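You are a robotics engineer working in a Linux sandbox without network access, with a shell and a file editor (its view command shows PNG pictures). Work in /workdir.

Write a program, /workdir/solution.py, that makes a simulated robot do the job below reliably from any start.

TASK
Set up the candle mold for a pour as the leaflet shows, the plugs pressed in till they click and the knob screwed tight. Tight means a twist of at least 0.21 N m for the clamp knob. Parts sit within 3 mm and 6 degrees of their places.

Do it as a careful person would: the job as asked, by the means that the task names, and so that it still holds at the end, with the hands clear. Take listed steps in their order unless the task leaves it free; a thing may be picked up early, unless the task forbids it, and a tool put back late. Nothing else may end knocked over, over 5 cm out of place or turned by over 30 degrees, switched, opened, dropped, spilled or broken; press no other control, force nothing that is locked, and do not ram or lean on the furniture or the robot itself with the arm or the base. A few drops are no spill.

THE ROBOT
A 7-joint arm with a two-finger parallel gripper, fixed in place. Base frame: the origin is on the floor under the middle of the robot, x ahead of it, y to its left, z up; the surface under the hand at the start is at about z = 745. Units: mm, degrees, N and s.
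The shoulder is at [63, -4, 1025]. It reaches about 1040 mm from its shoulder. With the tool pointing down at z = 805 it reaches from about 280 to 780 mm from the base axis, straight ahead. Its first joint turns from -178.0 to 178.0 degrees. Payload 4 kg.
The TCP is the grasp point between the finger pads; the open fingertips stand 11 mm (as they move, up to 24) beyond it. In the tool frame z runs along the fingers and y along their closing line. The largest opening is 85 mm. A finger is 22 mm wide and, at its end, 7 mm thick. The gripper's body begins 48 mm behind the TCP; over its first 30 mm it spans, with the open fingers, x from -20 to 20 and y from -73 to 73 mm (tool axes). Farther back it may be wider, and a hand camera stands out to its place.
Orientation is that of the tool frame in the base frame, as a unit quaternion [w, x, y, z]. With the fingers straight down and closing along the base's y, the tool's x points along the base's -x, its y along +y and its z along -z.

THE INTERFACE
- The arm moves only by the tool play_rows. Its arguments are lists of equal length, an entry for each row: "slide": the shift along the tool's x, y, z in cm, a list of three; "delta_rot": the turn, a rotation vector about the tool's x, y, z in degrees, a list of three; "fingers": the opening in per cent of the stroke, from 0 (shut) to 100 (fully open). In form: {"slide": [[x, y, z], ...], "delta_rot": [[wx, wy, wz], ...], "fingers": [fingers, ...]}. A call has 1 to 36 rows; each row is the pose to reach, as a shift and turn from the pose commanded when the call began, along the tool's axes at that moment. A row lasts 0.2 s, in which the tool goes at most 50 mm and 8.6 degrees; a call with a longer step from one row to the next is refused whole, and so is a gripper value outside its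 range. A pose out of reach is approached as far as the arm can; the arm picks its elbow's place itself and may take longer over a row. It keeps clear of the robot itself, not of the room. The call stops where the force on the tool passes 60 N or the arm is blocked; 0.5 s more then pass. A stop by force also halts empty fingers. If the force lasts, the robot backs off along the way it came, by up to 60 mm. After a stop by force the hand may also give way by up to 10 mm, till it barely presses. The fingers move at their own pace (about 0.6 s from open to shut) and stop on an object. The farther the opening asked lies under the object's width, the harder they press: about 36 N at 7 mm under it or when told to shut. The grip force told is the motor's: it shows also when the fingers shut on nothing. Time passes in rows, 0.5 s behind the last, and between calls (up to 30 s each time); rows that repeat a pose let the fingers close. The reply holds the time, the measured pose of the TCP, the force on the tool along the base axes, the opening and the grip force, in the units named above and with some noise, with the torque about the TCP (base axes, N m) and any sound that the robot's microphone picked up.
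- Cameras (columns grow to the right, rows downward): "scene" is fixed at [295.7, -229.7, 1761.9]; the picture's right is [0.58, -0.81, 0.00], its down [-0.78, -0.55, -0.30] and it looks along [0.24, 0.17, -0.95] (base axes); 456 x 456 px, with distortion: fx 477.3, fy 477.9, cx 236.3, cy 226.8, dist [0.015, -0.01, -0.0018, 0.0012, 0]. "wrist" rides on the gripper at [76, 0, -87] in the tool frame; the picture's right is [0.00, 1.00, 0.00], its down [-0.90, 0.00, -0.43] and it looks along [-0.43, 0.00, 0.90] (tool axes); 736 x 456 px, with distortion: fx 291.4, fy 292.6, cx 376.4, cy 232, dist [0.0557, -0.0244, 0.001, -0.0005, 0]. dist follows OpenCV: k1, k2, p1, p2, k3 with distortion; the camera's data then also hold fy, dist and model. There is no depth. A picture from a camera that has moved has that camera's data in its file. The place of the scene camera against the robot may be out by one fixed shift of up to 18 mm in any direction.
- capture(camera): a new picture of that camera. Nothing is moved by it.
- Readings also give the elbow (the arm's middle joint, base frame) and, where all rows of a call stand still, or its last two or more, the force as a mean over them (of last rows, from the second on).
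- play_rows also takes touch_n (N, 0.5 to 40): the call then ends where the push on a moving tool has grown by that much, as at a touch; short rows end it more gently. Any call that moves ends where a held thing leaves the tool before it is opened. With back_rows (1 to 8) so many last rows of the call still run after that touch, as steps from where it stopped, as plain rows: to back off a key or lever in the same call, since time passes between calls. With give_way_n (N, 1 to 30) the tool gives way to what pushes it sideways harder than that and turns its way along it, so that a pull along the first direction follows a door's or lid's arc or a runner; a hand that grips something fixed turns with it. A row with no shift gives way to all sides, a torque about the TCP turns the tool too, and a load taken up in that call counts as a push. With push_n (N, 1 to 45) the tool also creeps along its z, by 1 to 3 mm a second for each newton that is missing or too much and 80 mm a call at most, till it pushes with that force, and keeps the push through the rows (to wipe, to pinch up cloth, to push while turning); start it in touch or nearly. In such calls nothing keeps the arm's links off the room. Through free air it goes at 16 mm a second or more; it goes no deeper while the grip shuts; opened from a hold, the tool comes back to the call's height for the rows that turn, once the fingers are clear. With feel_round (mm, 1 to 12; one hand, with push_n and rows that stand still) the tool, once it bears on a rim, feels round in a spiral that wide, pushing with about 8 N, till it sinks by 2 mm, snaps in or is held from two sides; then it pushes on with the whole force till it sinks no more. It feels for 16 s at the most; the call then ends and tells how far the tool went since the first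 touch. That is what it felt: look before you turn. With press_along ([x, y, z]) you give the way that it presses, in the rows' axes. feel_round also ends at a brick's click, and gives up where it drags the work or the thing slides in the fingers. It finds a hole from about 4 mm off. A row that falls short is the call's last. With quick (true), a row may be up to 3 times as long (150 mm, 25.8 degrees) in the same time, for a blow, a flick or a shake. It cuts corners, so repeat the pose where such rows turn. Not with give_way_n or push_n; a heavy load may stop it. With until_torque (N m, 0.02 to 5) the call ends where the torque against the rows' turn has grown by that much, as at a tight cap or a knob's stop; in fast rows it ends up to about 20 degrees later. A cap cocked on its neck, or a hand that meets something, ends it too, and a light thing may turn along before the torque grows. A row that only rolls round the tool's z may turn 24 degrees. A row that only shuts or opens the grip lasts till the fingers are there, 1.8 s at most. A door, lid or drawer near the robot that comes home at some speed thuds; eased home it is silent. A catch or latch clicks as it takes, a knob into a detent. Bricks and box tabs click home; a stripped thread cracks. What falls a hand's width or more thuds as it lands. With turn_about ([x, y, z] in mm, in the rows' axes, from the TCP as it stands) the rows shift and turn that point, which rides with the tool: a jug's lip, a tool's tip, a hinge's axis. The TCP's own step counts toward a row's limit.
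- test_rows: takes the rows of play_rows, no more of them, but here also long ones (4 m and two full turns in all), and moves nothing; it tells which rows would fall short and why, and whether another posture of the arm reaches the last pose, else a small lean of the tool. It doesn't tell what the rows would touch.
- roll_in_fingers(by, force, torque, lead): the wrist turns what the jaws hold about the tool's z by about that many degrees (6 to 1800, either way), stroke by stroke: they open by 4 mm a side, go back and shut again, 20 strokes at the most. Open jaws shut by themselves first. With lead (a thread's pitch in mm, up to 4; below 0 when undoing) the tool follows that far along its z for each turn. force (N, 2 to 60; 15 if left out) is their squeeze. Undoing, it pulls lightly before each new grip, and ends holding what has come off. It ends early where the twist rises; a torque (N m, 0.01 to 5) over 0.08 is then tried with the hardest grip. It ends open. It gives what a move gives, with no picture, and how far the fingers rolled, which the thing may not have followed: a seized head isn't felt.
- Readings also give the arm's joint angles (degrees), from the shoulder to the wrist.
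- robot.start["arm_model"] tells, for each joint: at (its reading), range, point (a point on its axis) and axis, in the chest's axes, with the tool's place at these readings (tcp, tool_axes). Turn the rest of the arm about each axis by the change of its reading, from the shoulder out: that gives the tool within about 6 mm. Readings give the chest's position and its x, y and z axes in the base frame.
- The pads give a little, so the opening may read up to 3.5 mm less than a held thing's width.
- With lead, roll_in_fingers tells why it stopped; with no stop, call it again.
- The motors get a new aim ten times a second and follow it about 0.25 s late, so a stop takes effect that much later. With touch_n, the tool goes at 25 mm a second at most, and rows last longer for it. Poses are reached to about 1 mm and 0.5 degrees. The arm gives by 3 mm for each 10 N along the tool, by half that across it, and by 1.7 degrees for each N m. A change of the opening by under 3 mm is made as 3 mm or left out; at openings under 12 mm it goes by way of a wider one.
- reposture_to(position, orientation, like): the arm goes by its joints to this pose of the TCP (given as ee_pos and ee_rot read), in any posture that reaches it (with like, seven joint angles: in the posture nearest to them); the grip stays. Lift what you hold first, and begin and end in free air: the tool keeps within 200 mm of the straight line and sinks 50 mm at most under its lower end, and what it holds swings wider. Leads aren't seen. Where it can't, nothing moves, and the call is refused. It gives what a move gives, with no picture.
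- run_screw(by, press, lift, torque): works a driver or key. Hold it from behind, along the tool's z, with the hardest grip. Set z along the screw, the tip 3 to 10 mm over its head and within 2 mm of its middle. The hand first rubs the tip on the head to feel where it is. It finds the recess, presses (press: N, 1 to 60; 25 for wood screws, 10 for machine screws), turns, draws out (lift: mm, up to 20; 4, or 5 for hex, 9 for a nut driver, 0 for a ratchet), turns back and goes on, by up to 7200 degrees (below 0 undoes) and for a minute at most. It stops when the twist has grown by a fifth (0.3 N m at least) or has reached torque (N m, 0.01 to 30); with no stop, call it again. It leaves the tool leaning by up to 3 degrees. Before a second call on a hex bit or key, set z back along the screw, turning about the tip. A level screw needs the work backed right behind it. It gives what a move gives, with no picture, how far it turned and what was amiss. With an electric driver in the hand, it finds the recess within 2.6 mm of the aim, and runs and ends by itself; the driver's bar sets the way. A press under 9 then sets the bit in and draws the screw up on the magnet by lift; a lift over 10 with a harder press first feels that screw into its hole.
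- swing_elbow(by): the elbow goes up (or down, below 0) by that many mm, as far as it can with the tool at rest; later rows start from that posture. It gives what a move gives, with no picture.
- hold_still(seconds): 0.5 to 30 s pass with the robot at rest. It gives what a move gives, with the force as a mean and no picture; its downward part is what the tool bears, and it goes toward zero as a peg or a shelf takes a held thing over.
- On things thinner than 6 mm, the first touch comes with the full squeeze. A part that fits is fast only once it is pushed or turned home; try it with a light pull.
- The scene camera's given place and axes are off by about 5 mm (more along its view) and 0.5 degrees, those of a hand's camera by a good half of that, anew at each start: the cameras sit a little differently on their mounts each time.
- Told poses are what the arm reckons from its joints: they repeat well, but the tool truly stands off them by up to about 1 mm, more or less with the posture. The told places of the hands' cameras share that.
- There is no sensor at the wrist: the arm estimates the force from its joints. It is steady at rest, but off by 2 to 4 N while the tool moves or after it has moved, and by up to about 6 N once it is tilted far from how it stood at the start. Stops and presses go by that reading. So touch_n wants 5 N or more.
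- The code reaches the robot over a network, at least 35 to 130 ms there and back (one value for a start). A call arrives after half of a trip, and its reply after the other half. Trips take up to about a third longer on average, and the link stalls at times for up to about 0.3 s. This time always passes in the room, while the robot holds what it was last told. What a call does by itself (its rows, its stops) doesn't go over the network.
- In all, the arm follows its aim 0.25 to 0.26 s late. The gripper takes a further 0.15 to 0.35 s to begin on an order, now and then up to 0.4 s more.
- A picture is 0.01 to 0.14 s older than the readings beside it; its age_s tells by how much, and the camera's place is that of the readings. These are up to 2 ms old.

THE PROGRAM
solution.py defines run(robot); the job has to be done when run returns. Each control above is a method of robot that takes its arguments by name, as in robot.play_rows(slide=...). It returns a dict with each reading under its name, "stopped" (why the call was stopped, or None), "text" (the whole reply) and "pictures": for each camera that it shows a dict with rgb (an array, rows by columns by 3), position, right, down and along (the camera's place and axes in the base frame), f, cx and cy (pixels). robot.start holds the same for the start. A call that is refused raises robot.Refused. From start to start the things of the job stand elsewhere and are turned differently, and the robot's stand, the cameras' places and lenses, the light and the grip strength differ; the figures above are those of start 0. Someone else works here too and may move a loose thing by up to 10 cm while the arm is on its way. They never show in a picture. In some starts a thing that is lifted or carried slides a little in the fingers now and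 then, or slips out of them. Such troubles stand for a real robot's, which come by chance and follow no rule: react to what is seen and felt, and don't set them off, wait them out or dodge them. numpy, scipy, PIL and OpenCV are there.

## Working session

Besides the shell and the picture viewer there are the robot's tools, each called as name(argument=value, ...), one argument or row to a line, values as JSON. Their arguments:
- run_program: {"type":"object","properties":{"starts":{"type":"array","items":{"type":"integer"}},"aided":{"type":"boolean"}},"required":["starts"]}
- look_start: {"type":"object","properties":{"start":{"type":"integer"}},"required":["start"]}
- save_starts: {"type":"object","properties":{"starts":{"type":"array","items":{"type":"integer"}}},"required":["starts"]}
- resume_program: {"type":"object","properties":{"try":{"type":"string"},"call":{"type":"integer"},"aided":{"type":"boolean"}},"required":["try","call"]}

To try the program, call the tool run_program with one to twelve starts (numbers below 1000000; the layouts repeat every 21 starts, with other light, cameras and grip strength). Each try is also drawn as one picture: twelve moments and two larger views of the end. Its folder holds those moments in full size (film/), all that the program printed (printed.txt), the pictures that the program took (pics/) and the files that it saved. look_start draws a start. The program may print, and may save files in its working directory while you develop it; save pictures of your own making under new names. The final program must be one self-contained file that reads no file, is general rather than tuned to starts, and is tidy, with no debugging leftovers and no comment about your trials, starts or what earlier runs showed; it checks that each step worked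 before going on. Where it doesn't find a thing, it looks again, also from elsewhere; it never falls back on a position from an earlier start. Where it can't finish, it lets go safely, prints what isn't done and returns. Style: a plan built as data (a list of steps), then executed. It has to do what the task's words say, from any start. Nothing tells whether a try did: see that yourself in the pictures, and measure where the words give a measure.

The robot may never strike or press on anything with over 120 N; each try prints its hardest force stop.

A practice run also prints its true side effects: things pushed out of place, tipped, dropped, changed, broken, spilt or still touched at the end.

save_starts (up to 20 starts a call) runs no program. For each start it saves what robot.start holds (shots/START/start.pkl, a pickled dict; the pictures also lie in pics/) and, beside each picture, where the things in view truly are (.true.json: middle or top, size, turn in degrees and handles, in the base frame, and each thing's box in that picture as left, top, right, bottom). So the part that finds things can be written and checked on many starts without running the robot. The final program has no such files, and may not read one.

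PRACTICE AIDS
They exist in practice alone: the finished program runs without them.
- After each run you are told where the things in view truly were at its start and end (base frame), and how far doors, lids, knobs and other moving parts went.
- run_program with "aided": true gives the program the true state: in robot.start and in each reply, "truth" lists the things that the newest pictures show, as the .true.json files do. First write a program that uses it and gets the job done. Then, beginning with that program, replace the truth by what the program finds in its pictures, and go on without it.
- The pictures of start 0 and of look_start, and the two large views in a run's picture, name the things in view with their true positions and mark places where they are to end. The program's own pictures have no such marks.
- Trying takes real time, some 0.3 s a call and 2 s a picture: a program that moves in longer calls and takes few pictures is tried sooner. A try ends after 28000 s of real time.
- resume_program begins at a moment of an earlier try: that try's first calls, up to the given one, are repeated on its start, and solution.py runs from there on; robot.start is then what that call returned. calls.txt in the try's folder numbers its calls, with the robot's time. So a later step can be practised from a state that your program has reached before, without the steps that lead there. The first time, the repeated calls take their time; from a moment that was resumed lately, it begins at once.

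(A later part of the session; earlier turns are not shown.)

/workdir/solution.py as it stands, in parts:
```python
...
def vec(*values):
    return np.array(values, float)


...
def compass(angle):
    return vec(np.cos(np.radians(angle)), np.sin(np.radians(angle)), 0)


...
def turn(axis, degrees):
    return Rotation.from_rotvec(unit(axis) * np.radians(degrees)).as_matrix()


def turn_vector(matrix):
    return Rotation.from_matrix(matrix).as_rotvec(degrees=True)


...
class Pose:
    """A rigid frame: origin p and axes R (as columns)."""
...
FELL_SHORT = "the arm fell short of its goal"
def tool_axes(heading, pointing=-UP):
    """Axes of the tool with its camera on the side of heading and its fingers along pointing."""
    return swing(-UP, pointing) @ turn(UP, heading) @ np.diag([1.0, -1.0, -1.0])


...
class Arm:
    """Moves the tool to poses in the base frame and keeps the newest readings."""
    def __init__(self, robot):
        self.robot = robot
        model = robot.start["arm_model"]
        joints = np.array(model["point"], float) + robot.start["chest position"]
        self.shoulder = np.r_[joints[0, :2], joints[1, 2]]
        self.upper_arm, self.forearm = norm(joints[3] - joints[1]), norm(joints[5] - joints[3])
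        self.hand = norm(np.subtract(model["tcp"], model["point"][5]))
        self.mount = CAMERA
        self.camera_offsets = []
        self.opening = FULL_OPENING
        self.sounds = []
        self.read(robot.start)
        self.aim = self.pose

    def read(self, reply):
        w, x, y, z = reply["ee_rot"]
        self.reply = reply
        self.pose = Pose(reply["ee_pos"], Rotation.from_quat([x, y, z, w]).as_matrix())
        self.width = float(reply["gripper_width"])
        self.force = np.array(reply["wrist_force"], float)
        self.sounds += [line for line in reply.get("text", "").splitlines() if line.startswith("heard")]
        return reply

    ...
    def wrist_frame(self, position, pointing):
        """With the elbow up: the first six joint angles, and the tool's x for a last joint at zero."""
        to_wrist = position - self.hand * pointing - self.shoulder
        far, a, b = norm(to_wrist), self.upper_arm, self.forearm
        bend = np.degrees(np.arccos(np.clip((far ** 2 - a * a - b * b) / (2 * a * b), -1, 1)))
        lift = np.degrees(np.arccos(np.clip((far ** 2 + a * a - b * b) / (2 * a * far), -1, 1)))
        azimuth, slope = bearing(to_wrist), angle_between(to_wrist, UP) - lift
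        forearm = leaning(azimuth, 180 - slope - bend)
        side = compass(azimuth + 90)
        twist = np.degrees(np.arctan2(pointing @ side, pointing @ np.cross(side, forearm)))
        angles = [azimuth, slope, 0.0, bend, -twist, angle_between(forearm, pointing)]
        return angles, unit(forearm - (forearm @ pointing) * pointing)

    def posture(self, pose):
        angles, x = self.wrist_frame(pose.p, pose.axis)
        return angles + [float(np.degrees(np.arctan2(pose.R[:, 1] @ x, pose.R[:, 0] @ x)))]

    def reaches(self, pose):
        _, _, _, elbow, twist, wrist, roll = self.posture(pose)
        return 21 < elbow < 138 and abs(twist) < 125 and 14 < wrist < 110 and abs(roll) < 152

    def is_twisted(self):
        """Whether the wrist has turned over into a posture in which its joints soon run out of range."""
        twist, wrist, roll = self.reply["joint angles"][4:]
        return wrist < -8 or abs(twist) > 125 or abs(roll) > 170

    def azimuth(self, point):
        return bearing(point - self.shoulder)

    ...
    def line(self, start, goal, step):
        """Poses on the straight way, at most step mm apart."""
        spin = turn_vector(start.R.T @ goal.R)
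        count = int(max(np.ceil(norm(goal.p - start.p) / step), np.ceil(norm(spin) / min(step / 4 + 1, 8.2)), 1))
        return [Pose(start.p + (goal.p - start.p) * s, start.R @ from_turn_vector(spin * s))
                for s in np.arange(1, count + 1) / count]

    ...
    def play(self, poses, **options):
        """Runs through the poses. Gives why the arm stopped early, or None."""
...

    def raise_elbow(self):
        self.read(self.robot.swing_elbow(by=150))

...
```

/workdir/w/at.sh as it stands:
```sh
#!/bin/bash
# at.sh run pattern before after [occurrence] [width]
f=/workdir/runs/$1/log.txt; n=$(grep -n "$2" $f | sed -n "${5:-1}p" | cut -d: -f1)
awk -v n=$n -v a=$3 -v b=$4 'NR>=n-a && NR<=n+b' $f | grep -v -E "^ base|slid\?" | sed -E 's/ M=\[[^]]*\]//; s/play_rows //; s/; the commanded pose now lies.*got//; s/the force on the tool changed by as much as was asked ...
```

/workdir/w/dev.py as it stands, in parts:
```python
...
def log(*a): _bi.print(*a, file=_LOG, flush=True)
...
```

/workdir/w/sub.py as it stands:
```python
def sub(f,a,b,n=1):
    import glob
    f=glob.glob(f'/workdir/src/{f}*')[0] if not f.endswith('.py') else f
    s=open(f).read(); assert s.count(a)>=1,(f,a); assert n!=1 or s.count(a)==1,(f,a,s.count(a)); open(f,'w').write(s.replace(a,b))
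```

```bash
cd /workdir && grep -n -A3 'look == "black"' src/40_fit.py; cat > w/tr.sh <<'E'
#!/bin/bash
# tr.sh run : the lines round each trouble other than the plugs' fall-short
f=/workdir/runs/$1/log.txt
grep -v -E "^ base|slid\?|capture" $f | sed -E 's/ M=\[[^]]*\]//; s/ J=\[[^]]*\]//; s/play_rows //; s/; the commanded pose.*//; s/the force on the tool changed by as much as was asked/touch/; s/ ?mean force: \[[^]]*\]//; s/ +/ /g; s/^(rescan [0-9]+ [0-9]+).*/\1/' | awk -v from="${2:-step 5}" 'index($0,"STEP " from){on=1} on{L[++n]=$0} END{for(i=1;i<=n;i++) if(L[i]~/TROUBLE|UNWIND|UNSEATED|GONE|^park/){for(j=i-2;j<=i;j++)k[j]=1; c=0; for(j=i;j<=n&&c<3;j++) if(L[j]~/^take|^rescan|^ seen|^ sits/){k[j]=1;c++}} for(i=1;i<=n;i++) if(k[i]) print substr(L[i],1,170)}'
E
chmod +x w/tr.sh; for r in 31 33; do echo "=== $r"; w/tr.sh 013_start$r; done
```

```text
90:    elif look == "black":
91-        inside = view.sample(look, across - 2 * normals[:, None])
92-        response = contrast * inside * (slope.sum(2) > 0)
93-    elif look in (1, -1):
=== 31
 #185 3 t=321.0 p=[710.4, 5.7, 865.6] F=[-0.4, 1.1, 0.0] w=3.0 g=2.1 
 #186 17 t=321.9 p=[710.1, 6.0, 882.1] F=[0.1, 1.9, 1.5] w=0.0 g=33.1 stopped in row 1: the held thing left the tool
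TROUBLE the pin is not in the fingers
rescan 12 6
take pin [710.96 6.01 796.94] pitch 0 cost 1.7
 seen [711.37 5.82 797.99] moved [ 0.41 -0.19 1.04] tilt 2.7 [0.92, 0.85]
 #252 2 t=442.0 p=[540.1, 95.7, 945.7] F=[-0.8, 3.6, 1.1] w=45.1 g=28.6 
 in hand [-0.63 0. 0.27] 5.0 0.38 0.6
park wide tube [520.23 -8.13 811.65]
 #254 13 t=446.2 p=[519.6, -8.4, 837.6] F=[0.0, 2.2, 1.4] w=45.1 g=28.3 
 in hand [2.74 0. 3.31] 4.1 0.21 0.57
park wide tube [521.57 -5.65 816.38]
 #256 6 t=449.0 p=[521.2, -6.5, 842.7] F=[-0.6, 2.1, 3.9] w=45.5 g=28.9 
 in hand [14.18 0. 21.71] 1.6 0.03 0.48
park wide tube [521.72 -6.19 842.15]
take wide tube [519.58 -1.5 789.34] pitch 0 cost 3.0
 seen [517.46 -1.13 789.15] moved [-2.12 0.37 -0.19] tilt 0.0 [0.65, 0.8]
 sits wide tube 1 [ 0.91 -0.24 0. ] 0.0 0.85
 hold off [-0.95 0. -0.05] width 31.1
 #412 3 t=729.8 p=[743.6, -231.5, 809.6] F=[0.4, 2.5, -0.7] w=31.1 g=32.5 
park knob [ 660.53 -200.72 783.95]
take knob [ 660.65 -200.98 763.05] pitch 0 cost 2.0
 seen [ 660.63 -201.35 763.54] moved [-0.02 -0.37 0.49] tilt 0.0 [0.67, 0.71]
 sits knob 1 [ 0.55 -0.14 0. ] 0.0 0.73
=== 33
 #181 3 t=325.7 p=[710.6, -41.7, 865.8] F=[0.9, 0.2, 0.5] w=4.1 g=33.0 
 #182 18 t=327.4 p=[677.5, -9.9, 898.2] F=[-0.1, 0.5, 0.4] w=0.0 g=29.8 stopped in row 5: the held thing left the tool
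TROUBLE the pin is not in the fingers
rescan 12 6
take pin [710.44 -83.29 797.55] pitch 0 cost 1.8
 seen [711.02 -83.23 798.71] moved [0.58 0.05 1.16] tilt 1.9 [0.9, 0.91]
 hold off [0.74 0. 0.12] width 45.2
 #248 3 t=438.7 p=[764.5, 484.2, 798.1] F=[0.8, 0.7, -0.3] w=45.2 g=36.5 
UNWIND
 #249 9 t=441.4 p=[764.0, 485.0, 1098.9] F=[1.4, 1.6, 0.5] w=45.2 g=36.3 
 #250 25 t=445.8 p=[640.7, 241.3, 1013.8] F=[0.9, 0.1, 0.2] w=45.2 g=36.5 out of reach, approached as far as the arm can: row 13 (row 13: joint 7 at its end (1 is at the 
UNWIND
 #261 swing_elbow 0 {'by': 150} t=455.6 p=[634.1, 241.8, 1052.2] F=[1.0, 1.2, -1.6] w=45.2 g=36.4 out of reach, approached as far as the arm can: row 1
 #262 14 t=456.5 p=[632.7, 242.2, 1052.2] F=[0.9, 0.6, -1.1] w=45.2 g=36.7 out of reach, approached as far as the arm can: row 1 (row 1: joint 7 at its end (1 is at the s
TROUBLE the arm fell short of its goal
 #266 2 t=470.5 p=[632.3, 241.0, 807.5] F=[1.0, 1.7, 1.1] w=60.9 g=0.0
 #267 4 t=471.9 p=[616.6, 203.4, 848.6] F=[2.0, 0.3, -1.0] w=60.9 g=0.1 
UNWIND
rescan 9 9
take wide tube [559.77 356.92 777.66] pitch -52 cost 79.6
 seen [560.93 357.58 777.92] moved [1.15 0.66 0.26] tilt 89.5 [0.69, 0.67]
 hold off [-0.84 0. 0.95] width 45.6
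 #286 3 t=523.2 p=[544.9, 352.4, 813.2] F=[1.0, 0.6, -1.2] w=45.6 g=36.6 
park wide tube [546.34 322.6 805.83]
take wide tube [538.93 329.87 791.5 ] pitch 0 cost 3.1
 seen [538.38 330.31 789.83] moved [-0.55 0.44 -1.67] tilt 0.0 [0.78, 0.86]
 #301 swing_elbow 0 {'by': 150} t=552.0 p=[538.6, 330.2, 843.4] F=[-0.4, -0.3, -0.2] w=46.4 g=36.2 out of reach, approached as far as the arm can: row 1
 #302 14 t=553.8 p=[538.9, 212.6, 921.7] F=[1.2, -0.2, 0.5] w=38.1 g=0.0 stopped in row 6: the held thing left the tool
TROUBLE the wide tube is not in the fingers
rescan 9 9
take wide tube [538.04 270.55 788.64] pitch 0 cost 3.0
 seen [538.35 270.58 789.4 ] moved [0.31 0.02 0.76] tilt 0.0 [0.77, 0.85]
 #338 3 t=613.3 p=[573.7, 437.4, 844.1] F=[0.8, -0.5, 0.5] w=34.0 g=11.3 
 #339 15 t=616.0 p=[551.1, 226.5, 917.4] F=[0.3, 0.3, 1.8] w=26.4 g=0.1 stopped in row 10: the held thing left the tool
TROUBLE the slim tube is not in the fingers
rescan 8 10
take slim tube [745.39 137.37 788.82] pitch 0 cost 5.2
 seen [745.44 137.33 789.63] moved [ 0.05 -0.03 0.81] tilt 0.0 [0.84, 0.87]
take slim tube [563.14 222.63 771.77] pitch 30 cost 33.7
 #365 23 t=669.4 p=[530.6, 356.2, 862.2] F=[0.0, -0.4, 1.4] w=47.6 g=0.1 out of reach, approached as far as the arm can: row 14 (row 14: joint 6 at its end (1 is at the s
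UNWIND
 #376 reposture_to 0 t=684.7 p=[420.7, 268.0, 1100.4] F=[2.1, -0.1, 1.6] w=47.6 g=0.0 
 #377 25 t=688.8 p=[515.5, 367.1, 888.7] F=[0.3, 0.4, 2.1] w=47.6 g=0.1 out of reach, approached as far as the arm can: row 16 (row 16: joint 6 at its end (1 is at the sh
TROUBLE the arm fell short of its goal
rescan 7 11
take slim tube [563.22 222.44 772.07] pitch 30 cost 44.8
 #388 22 t=706.8 p=[535.7, 367.7, 873.9] F=[-1.1, 1.4, 1.1] w=48.5 g=0.1 out of reach, approached as far as the arm can: row 15 (row 15: joint 6 at its end (1 is at the s
UNWIND
 #399 reposture_to 0 t=721.5 p=[419.4, 270.5, 1099.8] F=[0.4, -0.2, 1.2] w=48.5 g=0.1 
 #400 24 t=725.5 p=[516.6, 364.4, 894.2] F=[0.5, 1.4, 0.4] w=48.5 g=0.0 out of reach, approached as far as the arm can: row 15 (row 15: joint 6 at its end (1 is at the sh
TROUBLE the arm fell short of its goal
rescan 7 11
take slim tube [563.06 222.37 771.92] pitch -45 cost 65.4
 seen [563.47 222.01 771.91] moved [ 0.41 -0.35 -0.02] tilt 89.0 [0.72, 0.57]
 hold off [-0.34 -0. -0.28] width 34.9
 #418 3 t=752.6 p=[560.3, 241.3, 807.0] F=[-0.5, 0.6, 0.1] w=34.9 g=36.5 
park slim tube [559.91 240.13 808.59]
take slim tube [560.17 231.23 788.78] pitch 0 cost 5.6
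 seen [560.31 231.6 789.6 ] moved [0.14 0.37 0.82] tilt 0.0 [0.79, 0.85]
 sits slim tube 1 [ 0.04 -0.02 0. ] 0.0 0.88
 #523 3 t=937.8 p=[624.1, -325.7, 805.9] F=[-0.3, -0.4, -0.9] w=24.0 g=36.7 
 #524 19 t=939.6 p=[609.6, -201.4, 841.4] F=[1.6, -1.4, 2.0] w=14.5 g=0.1 stopped in row 7: the held thing left the tool
TROUBLE the cross is not in the fingers
rescan 2 16
take cross [ 616.66 -254.53 762.36] pitch 0 cost 5.8
 seen [ 616.59 -254.68 762.64] moved [-0.06 -0.15 0.28] tilt 0.0 [0.85, 0.81]
 hold off [ 0.74 0. -0.36] width 31.6
 #557 3 t=994.4 p=[758.7, -213.4, 810.3] F=[0.8, -1.1, 0.2] w=31.6 g=29.3 
park knob [ 618.74 -129.5 783.5 ]
take knob [ 619.13 -129.95 763.6 ] pitch 0 cost 2.0
 seen [ 619.34 -129.71 763.68] moved [0.21 0.24 0.07] tilt 0.0 [0.83, 0.78]
 sits knob 1 [0.68 0.63 0. ] 0.0 0.72
```

```bash
cd /workdir && echo "=== 47"; w/tr.sh 013_start47 "step 2" | grep -v -B0 "fell short" | head -60;  echo "=== 53"; w/tr.sh 013_start53
```

```text
=== 47
 #68 3 t=139.0 p=[607.3, 434.9, 809.4] F=[1.1, 0.7, -1.5] w=36.8 g=21.3 
 #69 18 t=140.4 p=[607.4, 435.2, 867.1] F=[1.4, 0.8, 0.9] w=31.9 g=0.1 stopped in row 3: the held thing left the tool
TROUBLE the wide plug is not in the fingers
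rescan 17 1
take wide plug [608.25 435.3 764.64] pitch -10 cost 8.3
 seen [608.15 435.24 764.4 ] moved [-0.09 -0.06 -0.24] tilt 0.0 [0.71, 0.76]
 #94 2 t=179.9 p=[541.3, 252.5, 795.1] F=[1.2, -0.7, 0.0] w=54.0 g=0.1
 #95 3 t=181.0 p=[538.9, 245.2, 829.7] F=[1.1, -0.1, -0.2] w=54.0 g=0.1 
--
rescan 16 2
take slim plug [569.67 659.11 763.68] pitch -25 cost 51.9
 seen [569.82 659.57 763.69] moved [0.15 0.45 0.01] tilt 0.0 [0.71, 0.85]
 hold off [ 0.31 0. -0.59] width 25.2
 #112 3 t=208.8 p=[567.9, 655.8, 810.2] F=[0.3, -0.6, -1.1] w=25.2 g=25.3 
park slim plug [519.56 446.34 785.31]
take slim plug [518.29 449.85 763.98] pitch 10 cost 7.3
 seen [520.21 450.25 764.56] moved [1.92 0.41 0.58] tilt 0.0 [0.63, 0.77]
 #136 2 t=248.0 p=[541.1, 331.6, 795.9] F=[0.5, 0.3, 1.3] w=42.0 g=0.1
 #137 3 t=249.1 p=[538.7, 332.8, 825.3] F=[1.1, -0.1, -0.6] w=42.0 g=0.1 
--
rescan 15 3
take slim plug [741.81 406.61 764.07] pitch -15 cost 52.0
 seen [741.93 407. 763.82] moved [ 0.11 0.39 -0.25] tilt 0.0 [0.67, 0.8]
 hold off [ 0.05 0. -1.02] width 25.2
 #154 3 t=273.4 p=[740.9, 406.6, 810.1] F=[-0.1, -0.5, -0.4] w=27.5 g=0.9 
park slim plug [537.75 429.42 784.88]
take slim plug [538.96 430.79 764.02] pitch 10 cost 6.5
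 seen [539.6 430.01 764.66] moved [ 0.64 -0.78 0.65] tilt 0.0 [0.67, 0.76]
 #176 2 t=311.3 p=[618.9, 252.6, 795.1] F=[0.2, -0.2, 1.4] w=41.6 g=0.1
 #177 3 t=312.6 p=[619.8, 251.0, 821.7] F=[0.3, -0.3, -0.8] w=41.6 g=0.0 
--
rescan 14 4
take pin [710.03 157.18 797.41] pitch 0 cost 1.0
 seen [710.12 157.15 798.94] moved [ 0.1 -0.03 1.54] tilt 2.3 [0.74, 0.87]
 hold off [-0.18 0. 0.1 ] width 4.0
 #194 3 t=337.8 p=[710.4, 159.2, 866.3] F=[0.5, 0.2, -0.5] w=0.0 g=35.5 stopped in row 3: the held thing left the tool
TROUBLE the pin is not in the fingers
rescan 14 4
take pin [711.08 157.15 796.66] pitch 0 cost 0.7
 seen [711.42 156.91 797.55] moved [ 0.34 -0.23 0.89] tilt 3.2 [0.94, 0.88]
 hold off [0.02 0. 0.41] width 45.6
 #301 3 t=503.8 p=[699.1, 633.3, 833.4] F=[-0.2, 0.3, -1.9] w=45.6 g=36.4 
park wide tube [531.55 431.64 810.18]
 #302 15 t=507.2 p=[530.8, 431.4, 858.6] F=[0.3, -0.2, 0.3] w=38.0 g=0.1 stopped in row 13: the held thing left the tool
TROUBLE the wide tube is not in the fingers
rescan 9 9
take wide tube [512.44 430.61 777.27] pitch -52 cost 78.6
 seen [512.63 431.82 777.58] moved [0.19 1.22 0.31] tilt 89.6 [0.68, 0.56]
 hold off [ 0.36 -0. -0.41] width 46.4
 #322 3 t=546.0 p=[498.9, 424.5, 812.6] F=[0.2, 0.4, -1.8] w=46.4 g=45.0 
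park wide tube [512.78 437.61 804.09]
 #323 swing_elbow 0 {'by': 150} t=547.1 p=[498.8, 424.8, 812.1] F=[-0.1, -0.3, -1.6] w=46.4 g=44.8 out of reach, approached as far as the arm can: row 1
 #324 35 t=553.0 p=[510.3, 434.9, 845.3] F=[0.1, 0.3, 0.3] w=35.7 g=0.0 stopped in row 27: the held thing left the tool
TROUBLE the wide tube is not in the fingers
rescan 9 9
take wide tube [504.92 394.28 794.06] pitch 0 cost 5.8
 seen [505.73 395.03 795.17] moved [0.81 0.75 1.11] tilt 16.9 [0.89, 0.86]
=== 53
 #236 6 t=410.1 p=[540.7, 97.9, 950.8] F=[-0.3, 1.1, 0.6] w=45.2 g=28.8 
 in hand [-5.58 0. -5.49] 14.6 0.63 0.77
park wide tube [520.35 -1.94 816.5 ]
take wide tube [520.01 -0.16 788.02] pitch 0 cost 3.1
 seen [520.37 -0.49 786.74] moved [ 0.36 -0.33 -1.27] tilt 0.0 [0.1, 0.09]
rescan 9 9
 #298 3 t=510.4 p=[623.7, 490.0, 843.3] F=[-0.8, 1.7, -1.1] w=34.0 g=31.8 
 #299 18 t=512.0 p=[623.8, 420.1, 862.4] F=[0.8, 1.8, -0.1] w=25.6 g=0.0 stopped in row 5: the held thing left the tool
TROUBLE the slim tube is not in the fingers
rescan 7 11
take slim tube [626.24 483.57 788.09] pitch -10 cost 13.5
 seen [625.96 483.65 788.27] moved [-0.28 0.08 0.17] tilt 0.0 [0.56, 0.84]
 hold off [ 0.07 -0. -0.73] width 36.4
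 #410 3 t=706.6 p=[465.6, -93.4, 802.2] F=[0.8, 1.1, 0.4] w=36.4 g=40.5 
UNWIND
 sits slim ring 1 [-0.08 0.27 0. ] 0.0 0.81
take cross [ 540.61 -243.91 759.83] pitch 0 cost 8.6
 seen [ 541.23 -244.29 761.54] moved [ 0.62 -0.38 1.71] tilt 8.6 [0.83, 0.77]
 hold off [-0.57 0. 0.35] width 23.9
 #439 3 t=761.2 p=[541.1, -248.1, 808.4] F=[0.2, 0.6, 1.6] w=13.1 g=0.2 stopped in row 3: the held thing left the tool
TROUBLE the cross is not in the fingers
rescan 2 16
take cross [ 542.43 -245.29 761.16] pitch 0 cost 9.3
 seen [ 543.04 -246.99 760.15] moved [ 0.61 -1.7 -1.01] tilt 0.0 [0.04, 0.02]
```

```bash
cd /workdir && sed -n '247,256p;268,272p' runs/013_start33/calls.txt; w/at.sh 013_start33 UNWIND 1 3 1 330; w/at.sh 013_start33 UNWIND 0 6 3 250;  w/at.sh 013_start53 UNWIND 3 4 1 250; grep -n -A12 "take wide tube \[520.01" runs/013_start53/log.txt | grep -E "capture|seen"; grep -A14 "take cross \[ 542.43" runs/013_start53/log.txt | grep -E "capture|seen"; sed -n '/take cross \[ 542.43/,$p' runs/013_start53/log.txt | grep -E "^take|^ seen|^rescan" | cut -c1-150;  sed -n '/take wide tube \[520.01/,$p' runs/013_start53/log.txt | grep -E "^take|^ seen" | head -4 | cut -c1-150
```

```text
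247 437.5 s play_rows
248 438.7 s play_rows
249 441.4 s play_rows
250 445.8 s play_rows
251 446.6 s play_rows
252 447.5 s play_rows
253 448.3 s play_rows
254 449.1 s play_rows
255 450.0 s play_rows
256 450.8 s play_rows
268 474.4 s play_rows
269 485.8 s reposture_to
270 488.5 s play_rows
271 488.6 s capture
272 490.9 s play_rows
 #248 3 t=438.7 p=[764.5, 484.2, 798.1] F=[0.8, 0.7, -0.3] w=45.2 g=36.5 J=[24, 69, -1, 64, 78, -29, -56] 
UNWIND
 #249 9 t=441.4 p=[764.0, 485.0, 1098.9] F=[1.4, 1.6, 0.5] w=45.2 g=36.3 J=[32, 48, 19, 52, 113, -45, -112] 
 #250 25 t=445.8 p=[640.7, 241.3, 1013.8] F=[0.9, 0.1, 0.2] w=45.2 g=36.5 J=[42, 47, 70, 85, 94, -88, -176] out of reach, approached as far as the arm can: row 13 (row 13: joint 7 at its end (1 is at the shoulder); short by 12.0 mm and 4.0 degrees)
UNWIND
UNWIND
 #268 8 t=474.4 p=[616.9, 204.2, 1097.7] F=[2.5, 0.1, -0.7] w=85.2 g=0.0 J=[44, 45, 86, 83, 93, -102, -176] 
 #269 reposture_to 0 t=485.8 p=[483.3, 154.9, 1099.8] F=[0.4, -1.2, 0.8] w=85.2 g=0.2 J=[19, 19, -2, 74, 0, 87, 0] 
 #270 10 t=488.5 p=[558.6, 157.7, 960.4] F=[1.3, -0.4, 1.3] w=85.2 g=0.0 J=[18, 25, 1, 92, -1, 51, 1] 
 #271 capture view 71
 #272 8 t=490.9 p=[560.4, 314.8, 960.3] F=[-0.6, -1.8, 0.2] w=85.2 g=0.0 J=[30, 34, -3, 77, 2, 57, -2] 
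 #273 capture view 72
 #409 2 t=705.4 p=[466.0, -93.4, 777.4] F=[-0.9, 0.2, 1.4] w=36.4 g=40.0 J=[-60, 49, -50, 132, -63, -20, -113]
 hold off [ 0.07 -0. -0.73] width 36.4
 #410 3 t=706.6 p=[465.6, -93.4, 802.2] F=[0.8, 1.1, 0.4] w=36.4 g=40.5 J=[-58, 42, -46, 132, -72, -12, -107] 
UNWIND
 #411 9 t=709.9 p=[465.3, -94.1, 1099.3] F=[0.3, 1.6, 0.8] w=36.4 g=40.2 J=[-3, -1, 22, 103, -19, 59, -174] 
 #412 reposture_to 0 t=719.4 p=[498.6, -102.2, 1100.5] F=[1.3, 1.7, -0.7] w=36.4 g=40.4 J=[-14, 19, -1, 74, 0, 87, 0] 
 #413 19 t=723.8 p=[616.5, 100.5, 902.9] F=[-0.3, 2.6, 0.3] w=36.4 g=40.0 J=[-13, 47, -30, 71, 7, 67, 88] 
 #414 capture view 113
343-  #245 capture view 69
345-  #247 capture view 70
346- seen [520.37  -0.49 786.74] moved [ 0.36 -0.33 -1.27] tilt 0.0 [0.1, 0.09]
348-  #249 capture view 71
350-  #251 capture view 72
352-  #253 capture view 73
  #452 capture view 123
  #454 capture view 124
 seen [ 543.04 -246.99  760.15] moved [ 0.61 -1.7  -1.01] tilt 0.0 [0.04, 0.02]
  #456 capture view 125
  #458 capture view 126
  #460 capture view 127
  #462 capture view 128
take cross [ 542.43 -245.29  761.16] pitch 0 cost 9.3
 seen [ 543.04 -246.99  760.15] moved [ 0.61 -1.7  -1.01] tilt 0.0 [0.04, 0.02]
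rescan 2 16 cross [ 521. -313.  752.] t0 0.86; knob [ 702. -257.  753.] t0 0.58
take cross [ 521.03 -312.56  752.09] pitch 0 cost 5.7
 seen [ 521.27 -312.62  752.75] moved [ 0.24 -0.06  0.65] tilt 0.0 [0.8, 0.73]
take knob [ 701.88 -256.52  752.55] pitch 0 cost 3.3
 seen [ 701.87 -256.78  753.96] moved [-0.01 -0.25  1.42] tilt 0.0 [0.44, 0.47]
take wide tube [520.01  -0.16 788.02] pitch 0 cost 3.1
 seen [520.37  -0.49 786.74] moved [ 0.36 -0.33 -1.27] tilt 0.0 [0.1, 0.09]
take wide tube [512.65  28.17 788.71] pitch 0 cost 3.0
 seen [512.73  28.33 788.78] moved [0.08 0.16 0.07] tilt 0.0 [0.58, 0.81]
```

```bash
cd /workdir && cat > w/x1.py <<'E'


def run(robot):
    arm = Arm(robot)
    az = arm.azimuth(arm.pose.p)
    print(arm.pose.p, arm.reply["joint angles"])
    for radius, z, heading in itertools.product((450, 560, 350), (1100, 1040, 1160), (0, 90, -90)):
        goal = Pose(np.r_[(arm.shoulder + radius * compass(az))[:2], z], tool_axes(az + heading))
        x, y, zz, w = Rotation.from_matrix(goal.R).as_quat()
        try:
            r = robot.reposture_to(position=goal.p.tolist(), orientation=[w, x, y, zz], like=[float(a) for a in arm.posture(goal)])
            print(radius, z, heading, 'ok', r['joint angles']); break
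        except robot.Refused as e:
            print(radius, z, heading, str(e)[:250])
E
cat src/*.py w/x1.py > solution.py; ls runs/013_start33 | head
```

```text
calls.txt
film
film.png
log.txt
pics
printed.txt
solution.py
views.pkl
```

resume_program(
  try="013_start33",
  call=249,
)

```text
start 33: the program ran to its end; ended at 445 s after 27 calls; force stops 0; side effects: mold tube is still touched; picture: runs/014_start33/film.png
truly, at the start (base frame, mm): wick pin middle [710.0, -44.0, 797.0], turned -90.0 degrees; wide mold tube middle [620.0, 292.0, 789.0], turned -149.0 degrees; wide centering ring middle [459.0, 68.0, 753.0], turned 1.0 degrees; wick pin middle [710.0, -84.0, 797.0], turned -90.0 degrees; slim mold tube middle [745.0, 137.0, 789.0], turned -84.0 degrees; slim centering ring middle [615.0, -45.0, 762.0], turned -90.0 degrees; wick pin middle [710.0, -124.0, 797.0], turned -90.0 degrees; slim mold tube middle [574.0, 437.0, 789.0], turned 142.0 degrees; slim centering ring middle [437.0, -67.0, 753.0], turned -169.0 degrees; wick pin middle [710.0, -164.0, 797.0], turned -90.0 degrees; wide mold tube middle [776.0, 504.0, 768.0], turned 148.0 degrees; wide centering ring middle [615.0, -115.0, 762.0], turned -90.0 degrees; clamp cross middle [624.0, -324.0, 758.0], turned 92.0 degrees; wide mold plug middle [511.0, 214.0, 764.0], turned -170.0 degrees; slim mold plug middle [499.0, 293.0, 764.0], turned 133.0 degrees; slim mold plug middle [716.0, 49.0, 764.0], turned -160.0 degrees
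truly, at the end (base frame, mm): wick pin middle [619.0, 52.0, 816.0], turned -97.0 degrees; wide mold tube middle [618.0, 129.0, 807.0], turned -111.0 degrees; wide centering ring middle [459.0, 68.0, 753.0], turned 1.0 degrees; wick pin middle [544.0, 128.0, 816.0], turned -52.0 degrees; slim mold tube middle [745.0, 137.0, 789.0], turned -84.0 degrees; slim centering ring middle [615.0, -45.0, 762.0], turned -90.0 degrees; wick pin middle [619.0, 128.0, 816.0], turned -37.0 degrees; slim mold tube middle [574.0, 437.0, 789.0], turned 142.0 degrees; slim centering ring middle [437.0, -67.0, 753.0], turned -169.0 degrees; wick pin middle [542.0, 52.0, 816.0], turned -75.0 degrees; wide mold tube middle [776.0, 504.0, 1093.0], turned 149.0 degrees; wide centering ring middle [615.0, -115.0, 762.0], turned -90.0 degrees; clamp cross middle [624.0, -324.0, 758.0], turned 92.0 degrees; wide mold plug middle [619.0, 129.0, 776.0], turned 157.0 degrees; slim mold plug middle [542.0, 129.0, 776.0], turned -175.0 degrees; slim mold plug middle [619.0, 52.0, 776.0], turned 178.0 degrees
[ 764.2  484.7 1098.9] [31.9, 48.2, 18.8, 51.5, 112.9, -45.0, -112.1]
450 1100 0 it found no way there; nothing moved
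450 1100 90 it found no way there; nothing moved
450 1100 -90 it found no way there; nothing moved
450 1040 0 it found no way there; nothing moved
450 1040 90 it found no way there; nothing moved
450 1040 -90 it found no way there; nothing moved
450 1160 0 it found no way there; nothing moved
450 1160 90 it found no way there; nothing moved
450 1160 -90 it found no way there; nothing moved
560 1100 0 it found no way there; nothing moved
560 1100 90 it found no way there; nothing moved
560 1100 -90 it found no way there; nothing moved
560 1040 0 it found no way there; nothing moved
560 1040 90 it found no way there; nothing moved
560 1040 -90 it found no way there; nothing moved
560 1160 0 it found no way there; nothing moved
560 1160 90 it found no way there; nothing moved
560 1160 -90 it found no way there; nothing moved
350 1100 0 it found no way there; nothing moved
350 1100 90 it found no way there; nothing moved
350 1100 -90 it found no way there; nothing moved
350 1040 0 it found no way there; nothing moved
350 1040 90 it found no way there; nothing moved
350 1040 -90 it found no way there; nothing moved
350 1160 0 it found no way there; nothing moved
350 1160 90 it found no way there; nothing moved
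350 1160 -90 it found no way there; nothing moved
```

```bash
cd /workdir && python - <<'E'
exec(open('/workdir/w/sub.py').read())
sub('60','''        model = robot.start["arm_model"]
        joints = np.array(model["point"], float) + robot.start["chest position"]
''','''        model, chest = robot.start["arm_model"], np.array(robot.start["chest position"], float)
        joints = model["point"] + chest
        self.chain = list(zip(joints, model["axis"], model["at"]))
        self.chain_end = Pose(model["tcp"] + chest, Rotation.from_matrix(np.transpose(model["tool_axes"])).as_matrix())
''')
sub('60','''        self.width = float(reply["gripper_width"])
''','''        self.joints = np.array(reply["joint angles"], float)
        self.width = float(reply["gripper_width"])
''')
sub('60','''        twist, wrist, roll = self.reply["joint angles"][4:]
''','''        twist, wrist, roll = self.joints[4:]
''')
sub('60','''    def reaches(self, pose):
''','''    def tool_at(self, angles):
        moved = Pose(np.zeros(3))
        for (point, axis, at), angle in zip(self.chain, angles):
            R = turn(axis, angle - at)
            moved = moved * Pose(point - R @ point, R)
        return moved * self.chain_end

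    def reaches(self, pose):
''')
sub('60','''    def raise_elbow(self):
''','''    def bend_to(self, angles):
        """Leads the tool along the way that it goes when the joints turn evenly to these angles."""
        for _ in range(4):
            change = angles - self.joints
            if abs(change).max() < 15:
                break
            way = [self.aim] + [self.tool_at(self.joints + change * s)
                                for s in np.linspace(0, 1, int(abs(change).max() / 5) + 2)[1:]]
            stop = self.play([pose for a, b in zip(way, way[1:]) for pose in self.line(a, b, 45.0)])
            if stop and stop != FELL_SHORT:
                return stop
            self.raise_elbow()
        return None

    def raise_elbow(self):
''')
E
cat > w/x1.py <<'E'


def run(robot):
    arm = Arm(robot)
    print(arm.pose.p, arm.joints, arm.tool_at(arm.joints).p, turn_vector(arm.tool_at(arm.joints).R.T @ arm.pose.R))
    arm.opening = arm.width - 9
    az = arm.azimuth(arm.pose.p)
    twist, wrist, roll = arm.joints[4:]
    for angles in ([az, 15, 0, 80, twist, np.copysign(45, wrist), roll / 2], [az, 15, 0, 80, 0, np.copysign(45, wrist), 0], [az, 19, 0, 74, 0, 87, 0]):
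        print(arm.bend_to(vec(*angles)), arm.joints, arm.pose.p, arm.width)
E
cat src/*.py w/x1.py w/dev.py > solution.py
```

```text
(no output)
```

resume_program(
  try="013_start33",
  call=249,
)

```text
start 33: the program ran to its end; ended at 459 s after 6 calls; force stops 0; side effects: mold tube is still touched; picture: runs/015_start33/film.png
truly, at the start (base frame, mm): wick pin middle [710.0, -44.0, 797.0], turned -90.0 degrees; wide mold tube middle [620.0, 292.0, 789.0], turned -149.0 degrees; wide centering ring middle [459.0, 68.0, 753.0], turned 1.0 degrees; wick pin middle [710.0, -84.0, 797.0], turned -90.0 degrees; slim mold tube middle [745.0, 137.0, 789.0], turned -84.0 degrees; slim centering ring middle [615.0, -45.0, 762.0], turned -90.0 degrees; wick pin middle [710.0, -124.0, 797.0], turned -90.0 degrees; slim mold tube middle [574.0, 437.0, 789.0], turned 142.0 degrees; slim centering ring middle [437.0, -67.0, 753.0], turned -169.0 degrees; wick pin middle [710.0, -164.0, 797.0], turned -90.0 degrees; wide mold tube middle [776.0, 504.0, 768.0], turned 148.0 degrees; wide centering ring middle [615.0, -115.0, 762.0], turned -90.0 degrees; clamp cross middle [624.0, -324.0, 758.0], turned 92.0 degrees; wide mold plug middle [511.0, 214.0, 764.0], turned -170.0 degrees; slim mold plug middle [499.0, 293.0, 764.0], turned 133.0 degrees; slim mold plug middle [716.0, 49.0, 764.0], turned -160.0 degrees
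truly, at the end (base frame, mm): wick pin middle [619.0, 52.0, 816.0], turned -97.0 degrees; wide mold tube middle [618.0, 129.0, 807.0], turned -111.0 degrees; wide centering ring middle [459.0, 68.0, 753.0], turned 1.0 degrees; wick pin middle [544.0, 128.0, 816.0], turned -52.0 degrees; slim mold tube middle [745.0, 137.0, 789.0], turned -84.0 degrees; slim centering ring middle [615.0, -45.0, 762.0], turned -90.0 degrees; wick pin middle [619.0, 128.0, 816.0], turned -37.0 degrees; slim mold tube middle [574.0, 437.0, 789.0], turned 142.0 degrees; slim centering ring middle [437.0, -67.0, 753.0], turned -169.0 degrees; wick pin middle [542.0, 52.0, 816.0], turned -75.0 degrees; wide mold tube middle [436.0, 261.0, 1074.0], turned 137.0 degrees; wide centering ring middle [615.0, -115.0, 762.0], turned -90.0 degrees; clamp cross middle [624.0, -324.0, 758.0], turned 92.0 degrees; wide mold plug middle [619.0, 129.0, 776.0], turned 157.0 degrees; slim mold plug middle [542.0, 129.0, 776.0], turned -175.0 degrees; slim mold plug middle [619.0, 52.0, 776.0], turned 178.0 degrees
[ 764.2  484.7 1098.9] [  31.9   48.2   18.8   51.5  112.9  -45.  -112.1] [ 764.4   484.6  1098.56] [ 0.11 -0.   -0.02]
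None [ 38.2  15.    4.9  79.9 111.4 -46.1 -55.5] [ 466.6  526.5 1299.8] 45.2
None [ 34.6  15.   -0.1  80.    0.  -45.    0.4] [ 600.7  376.5 1603.1] 45.2
None [35.9 19.   1.6 73.9 -0.4 87.1  0.2] [ 430.8  258.1 1097. ] 45.2
```

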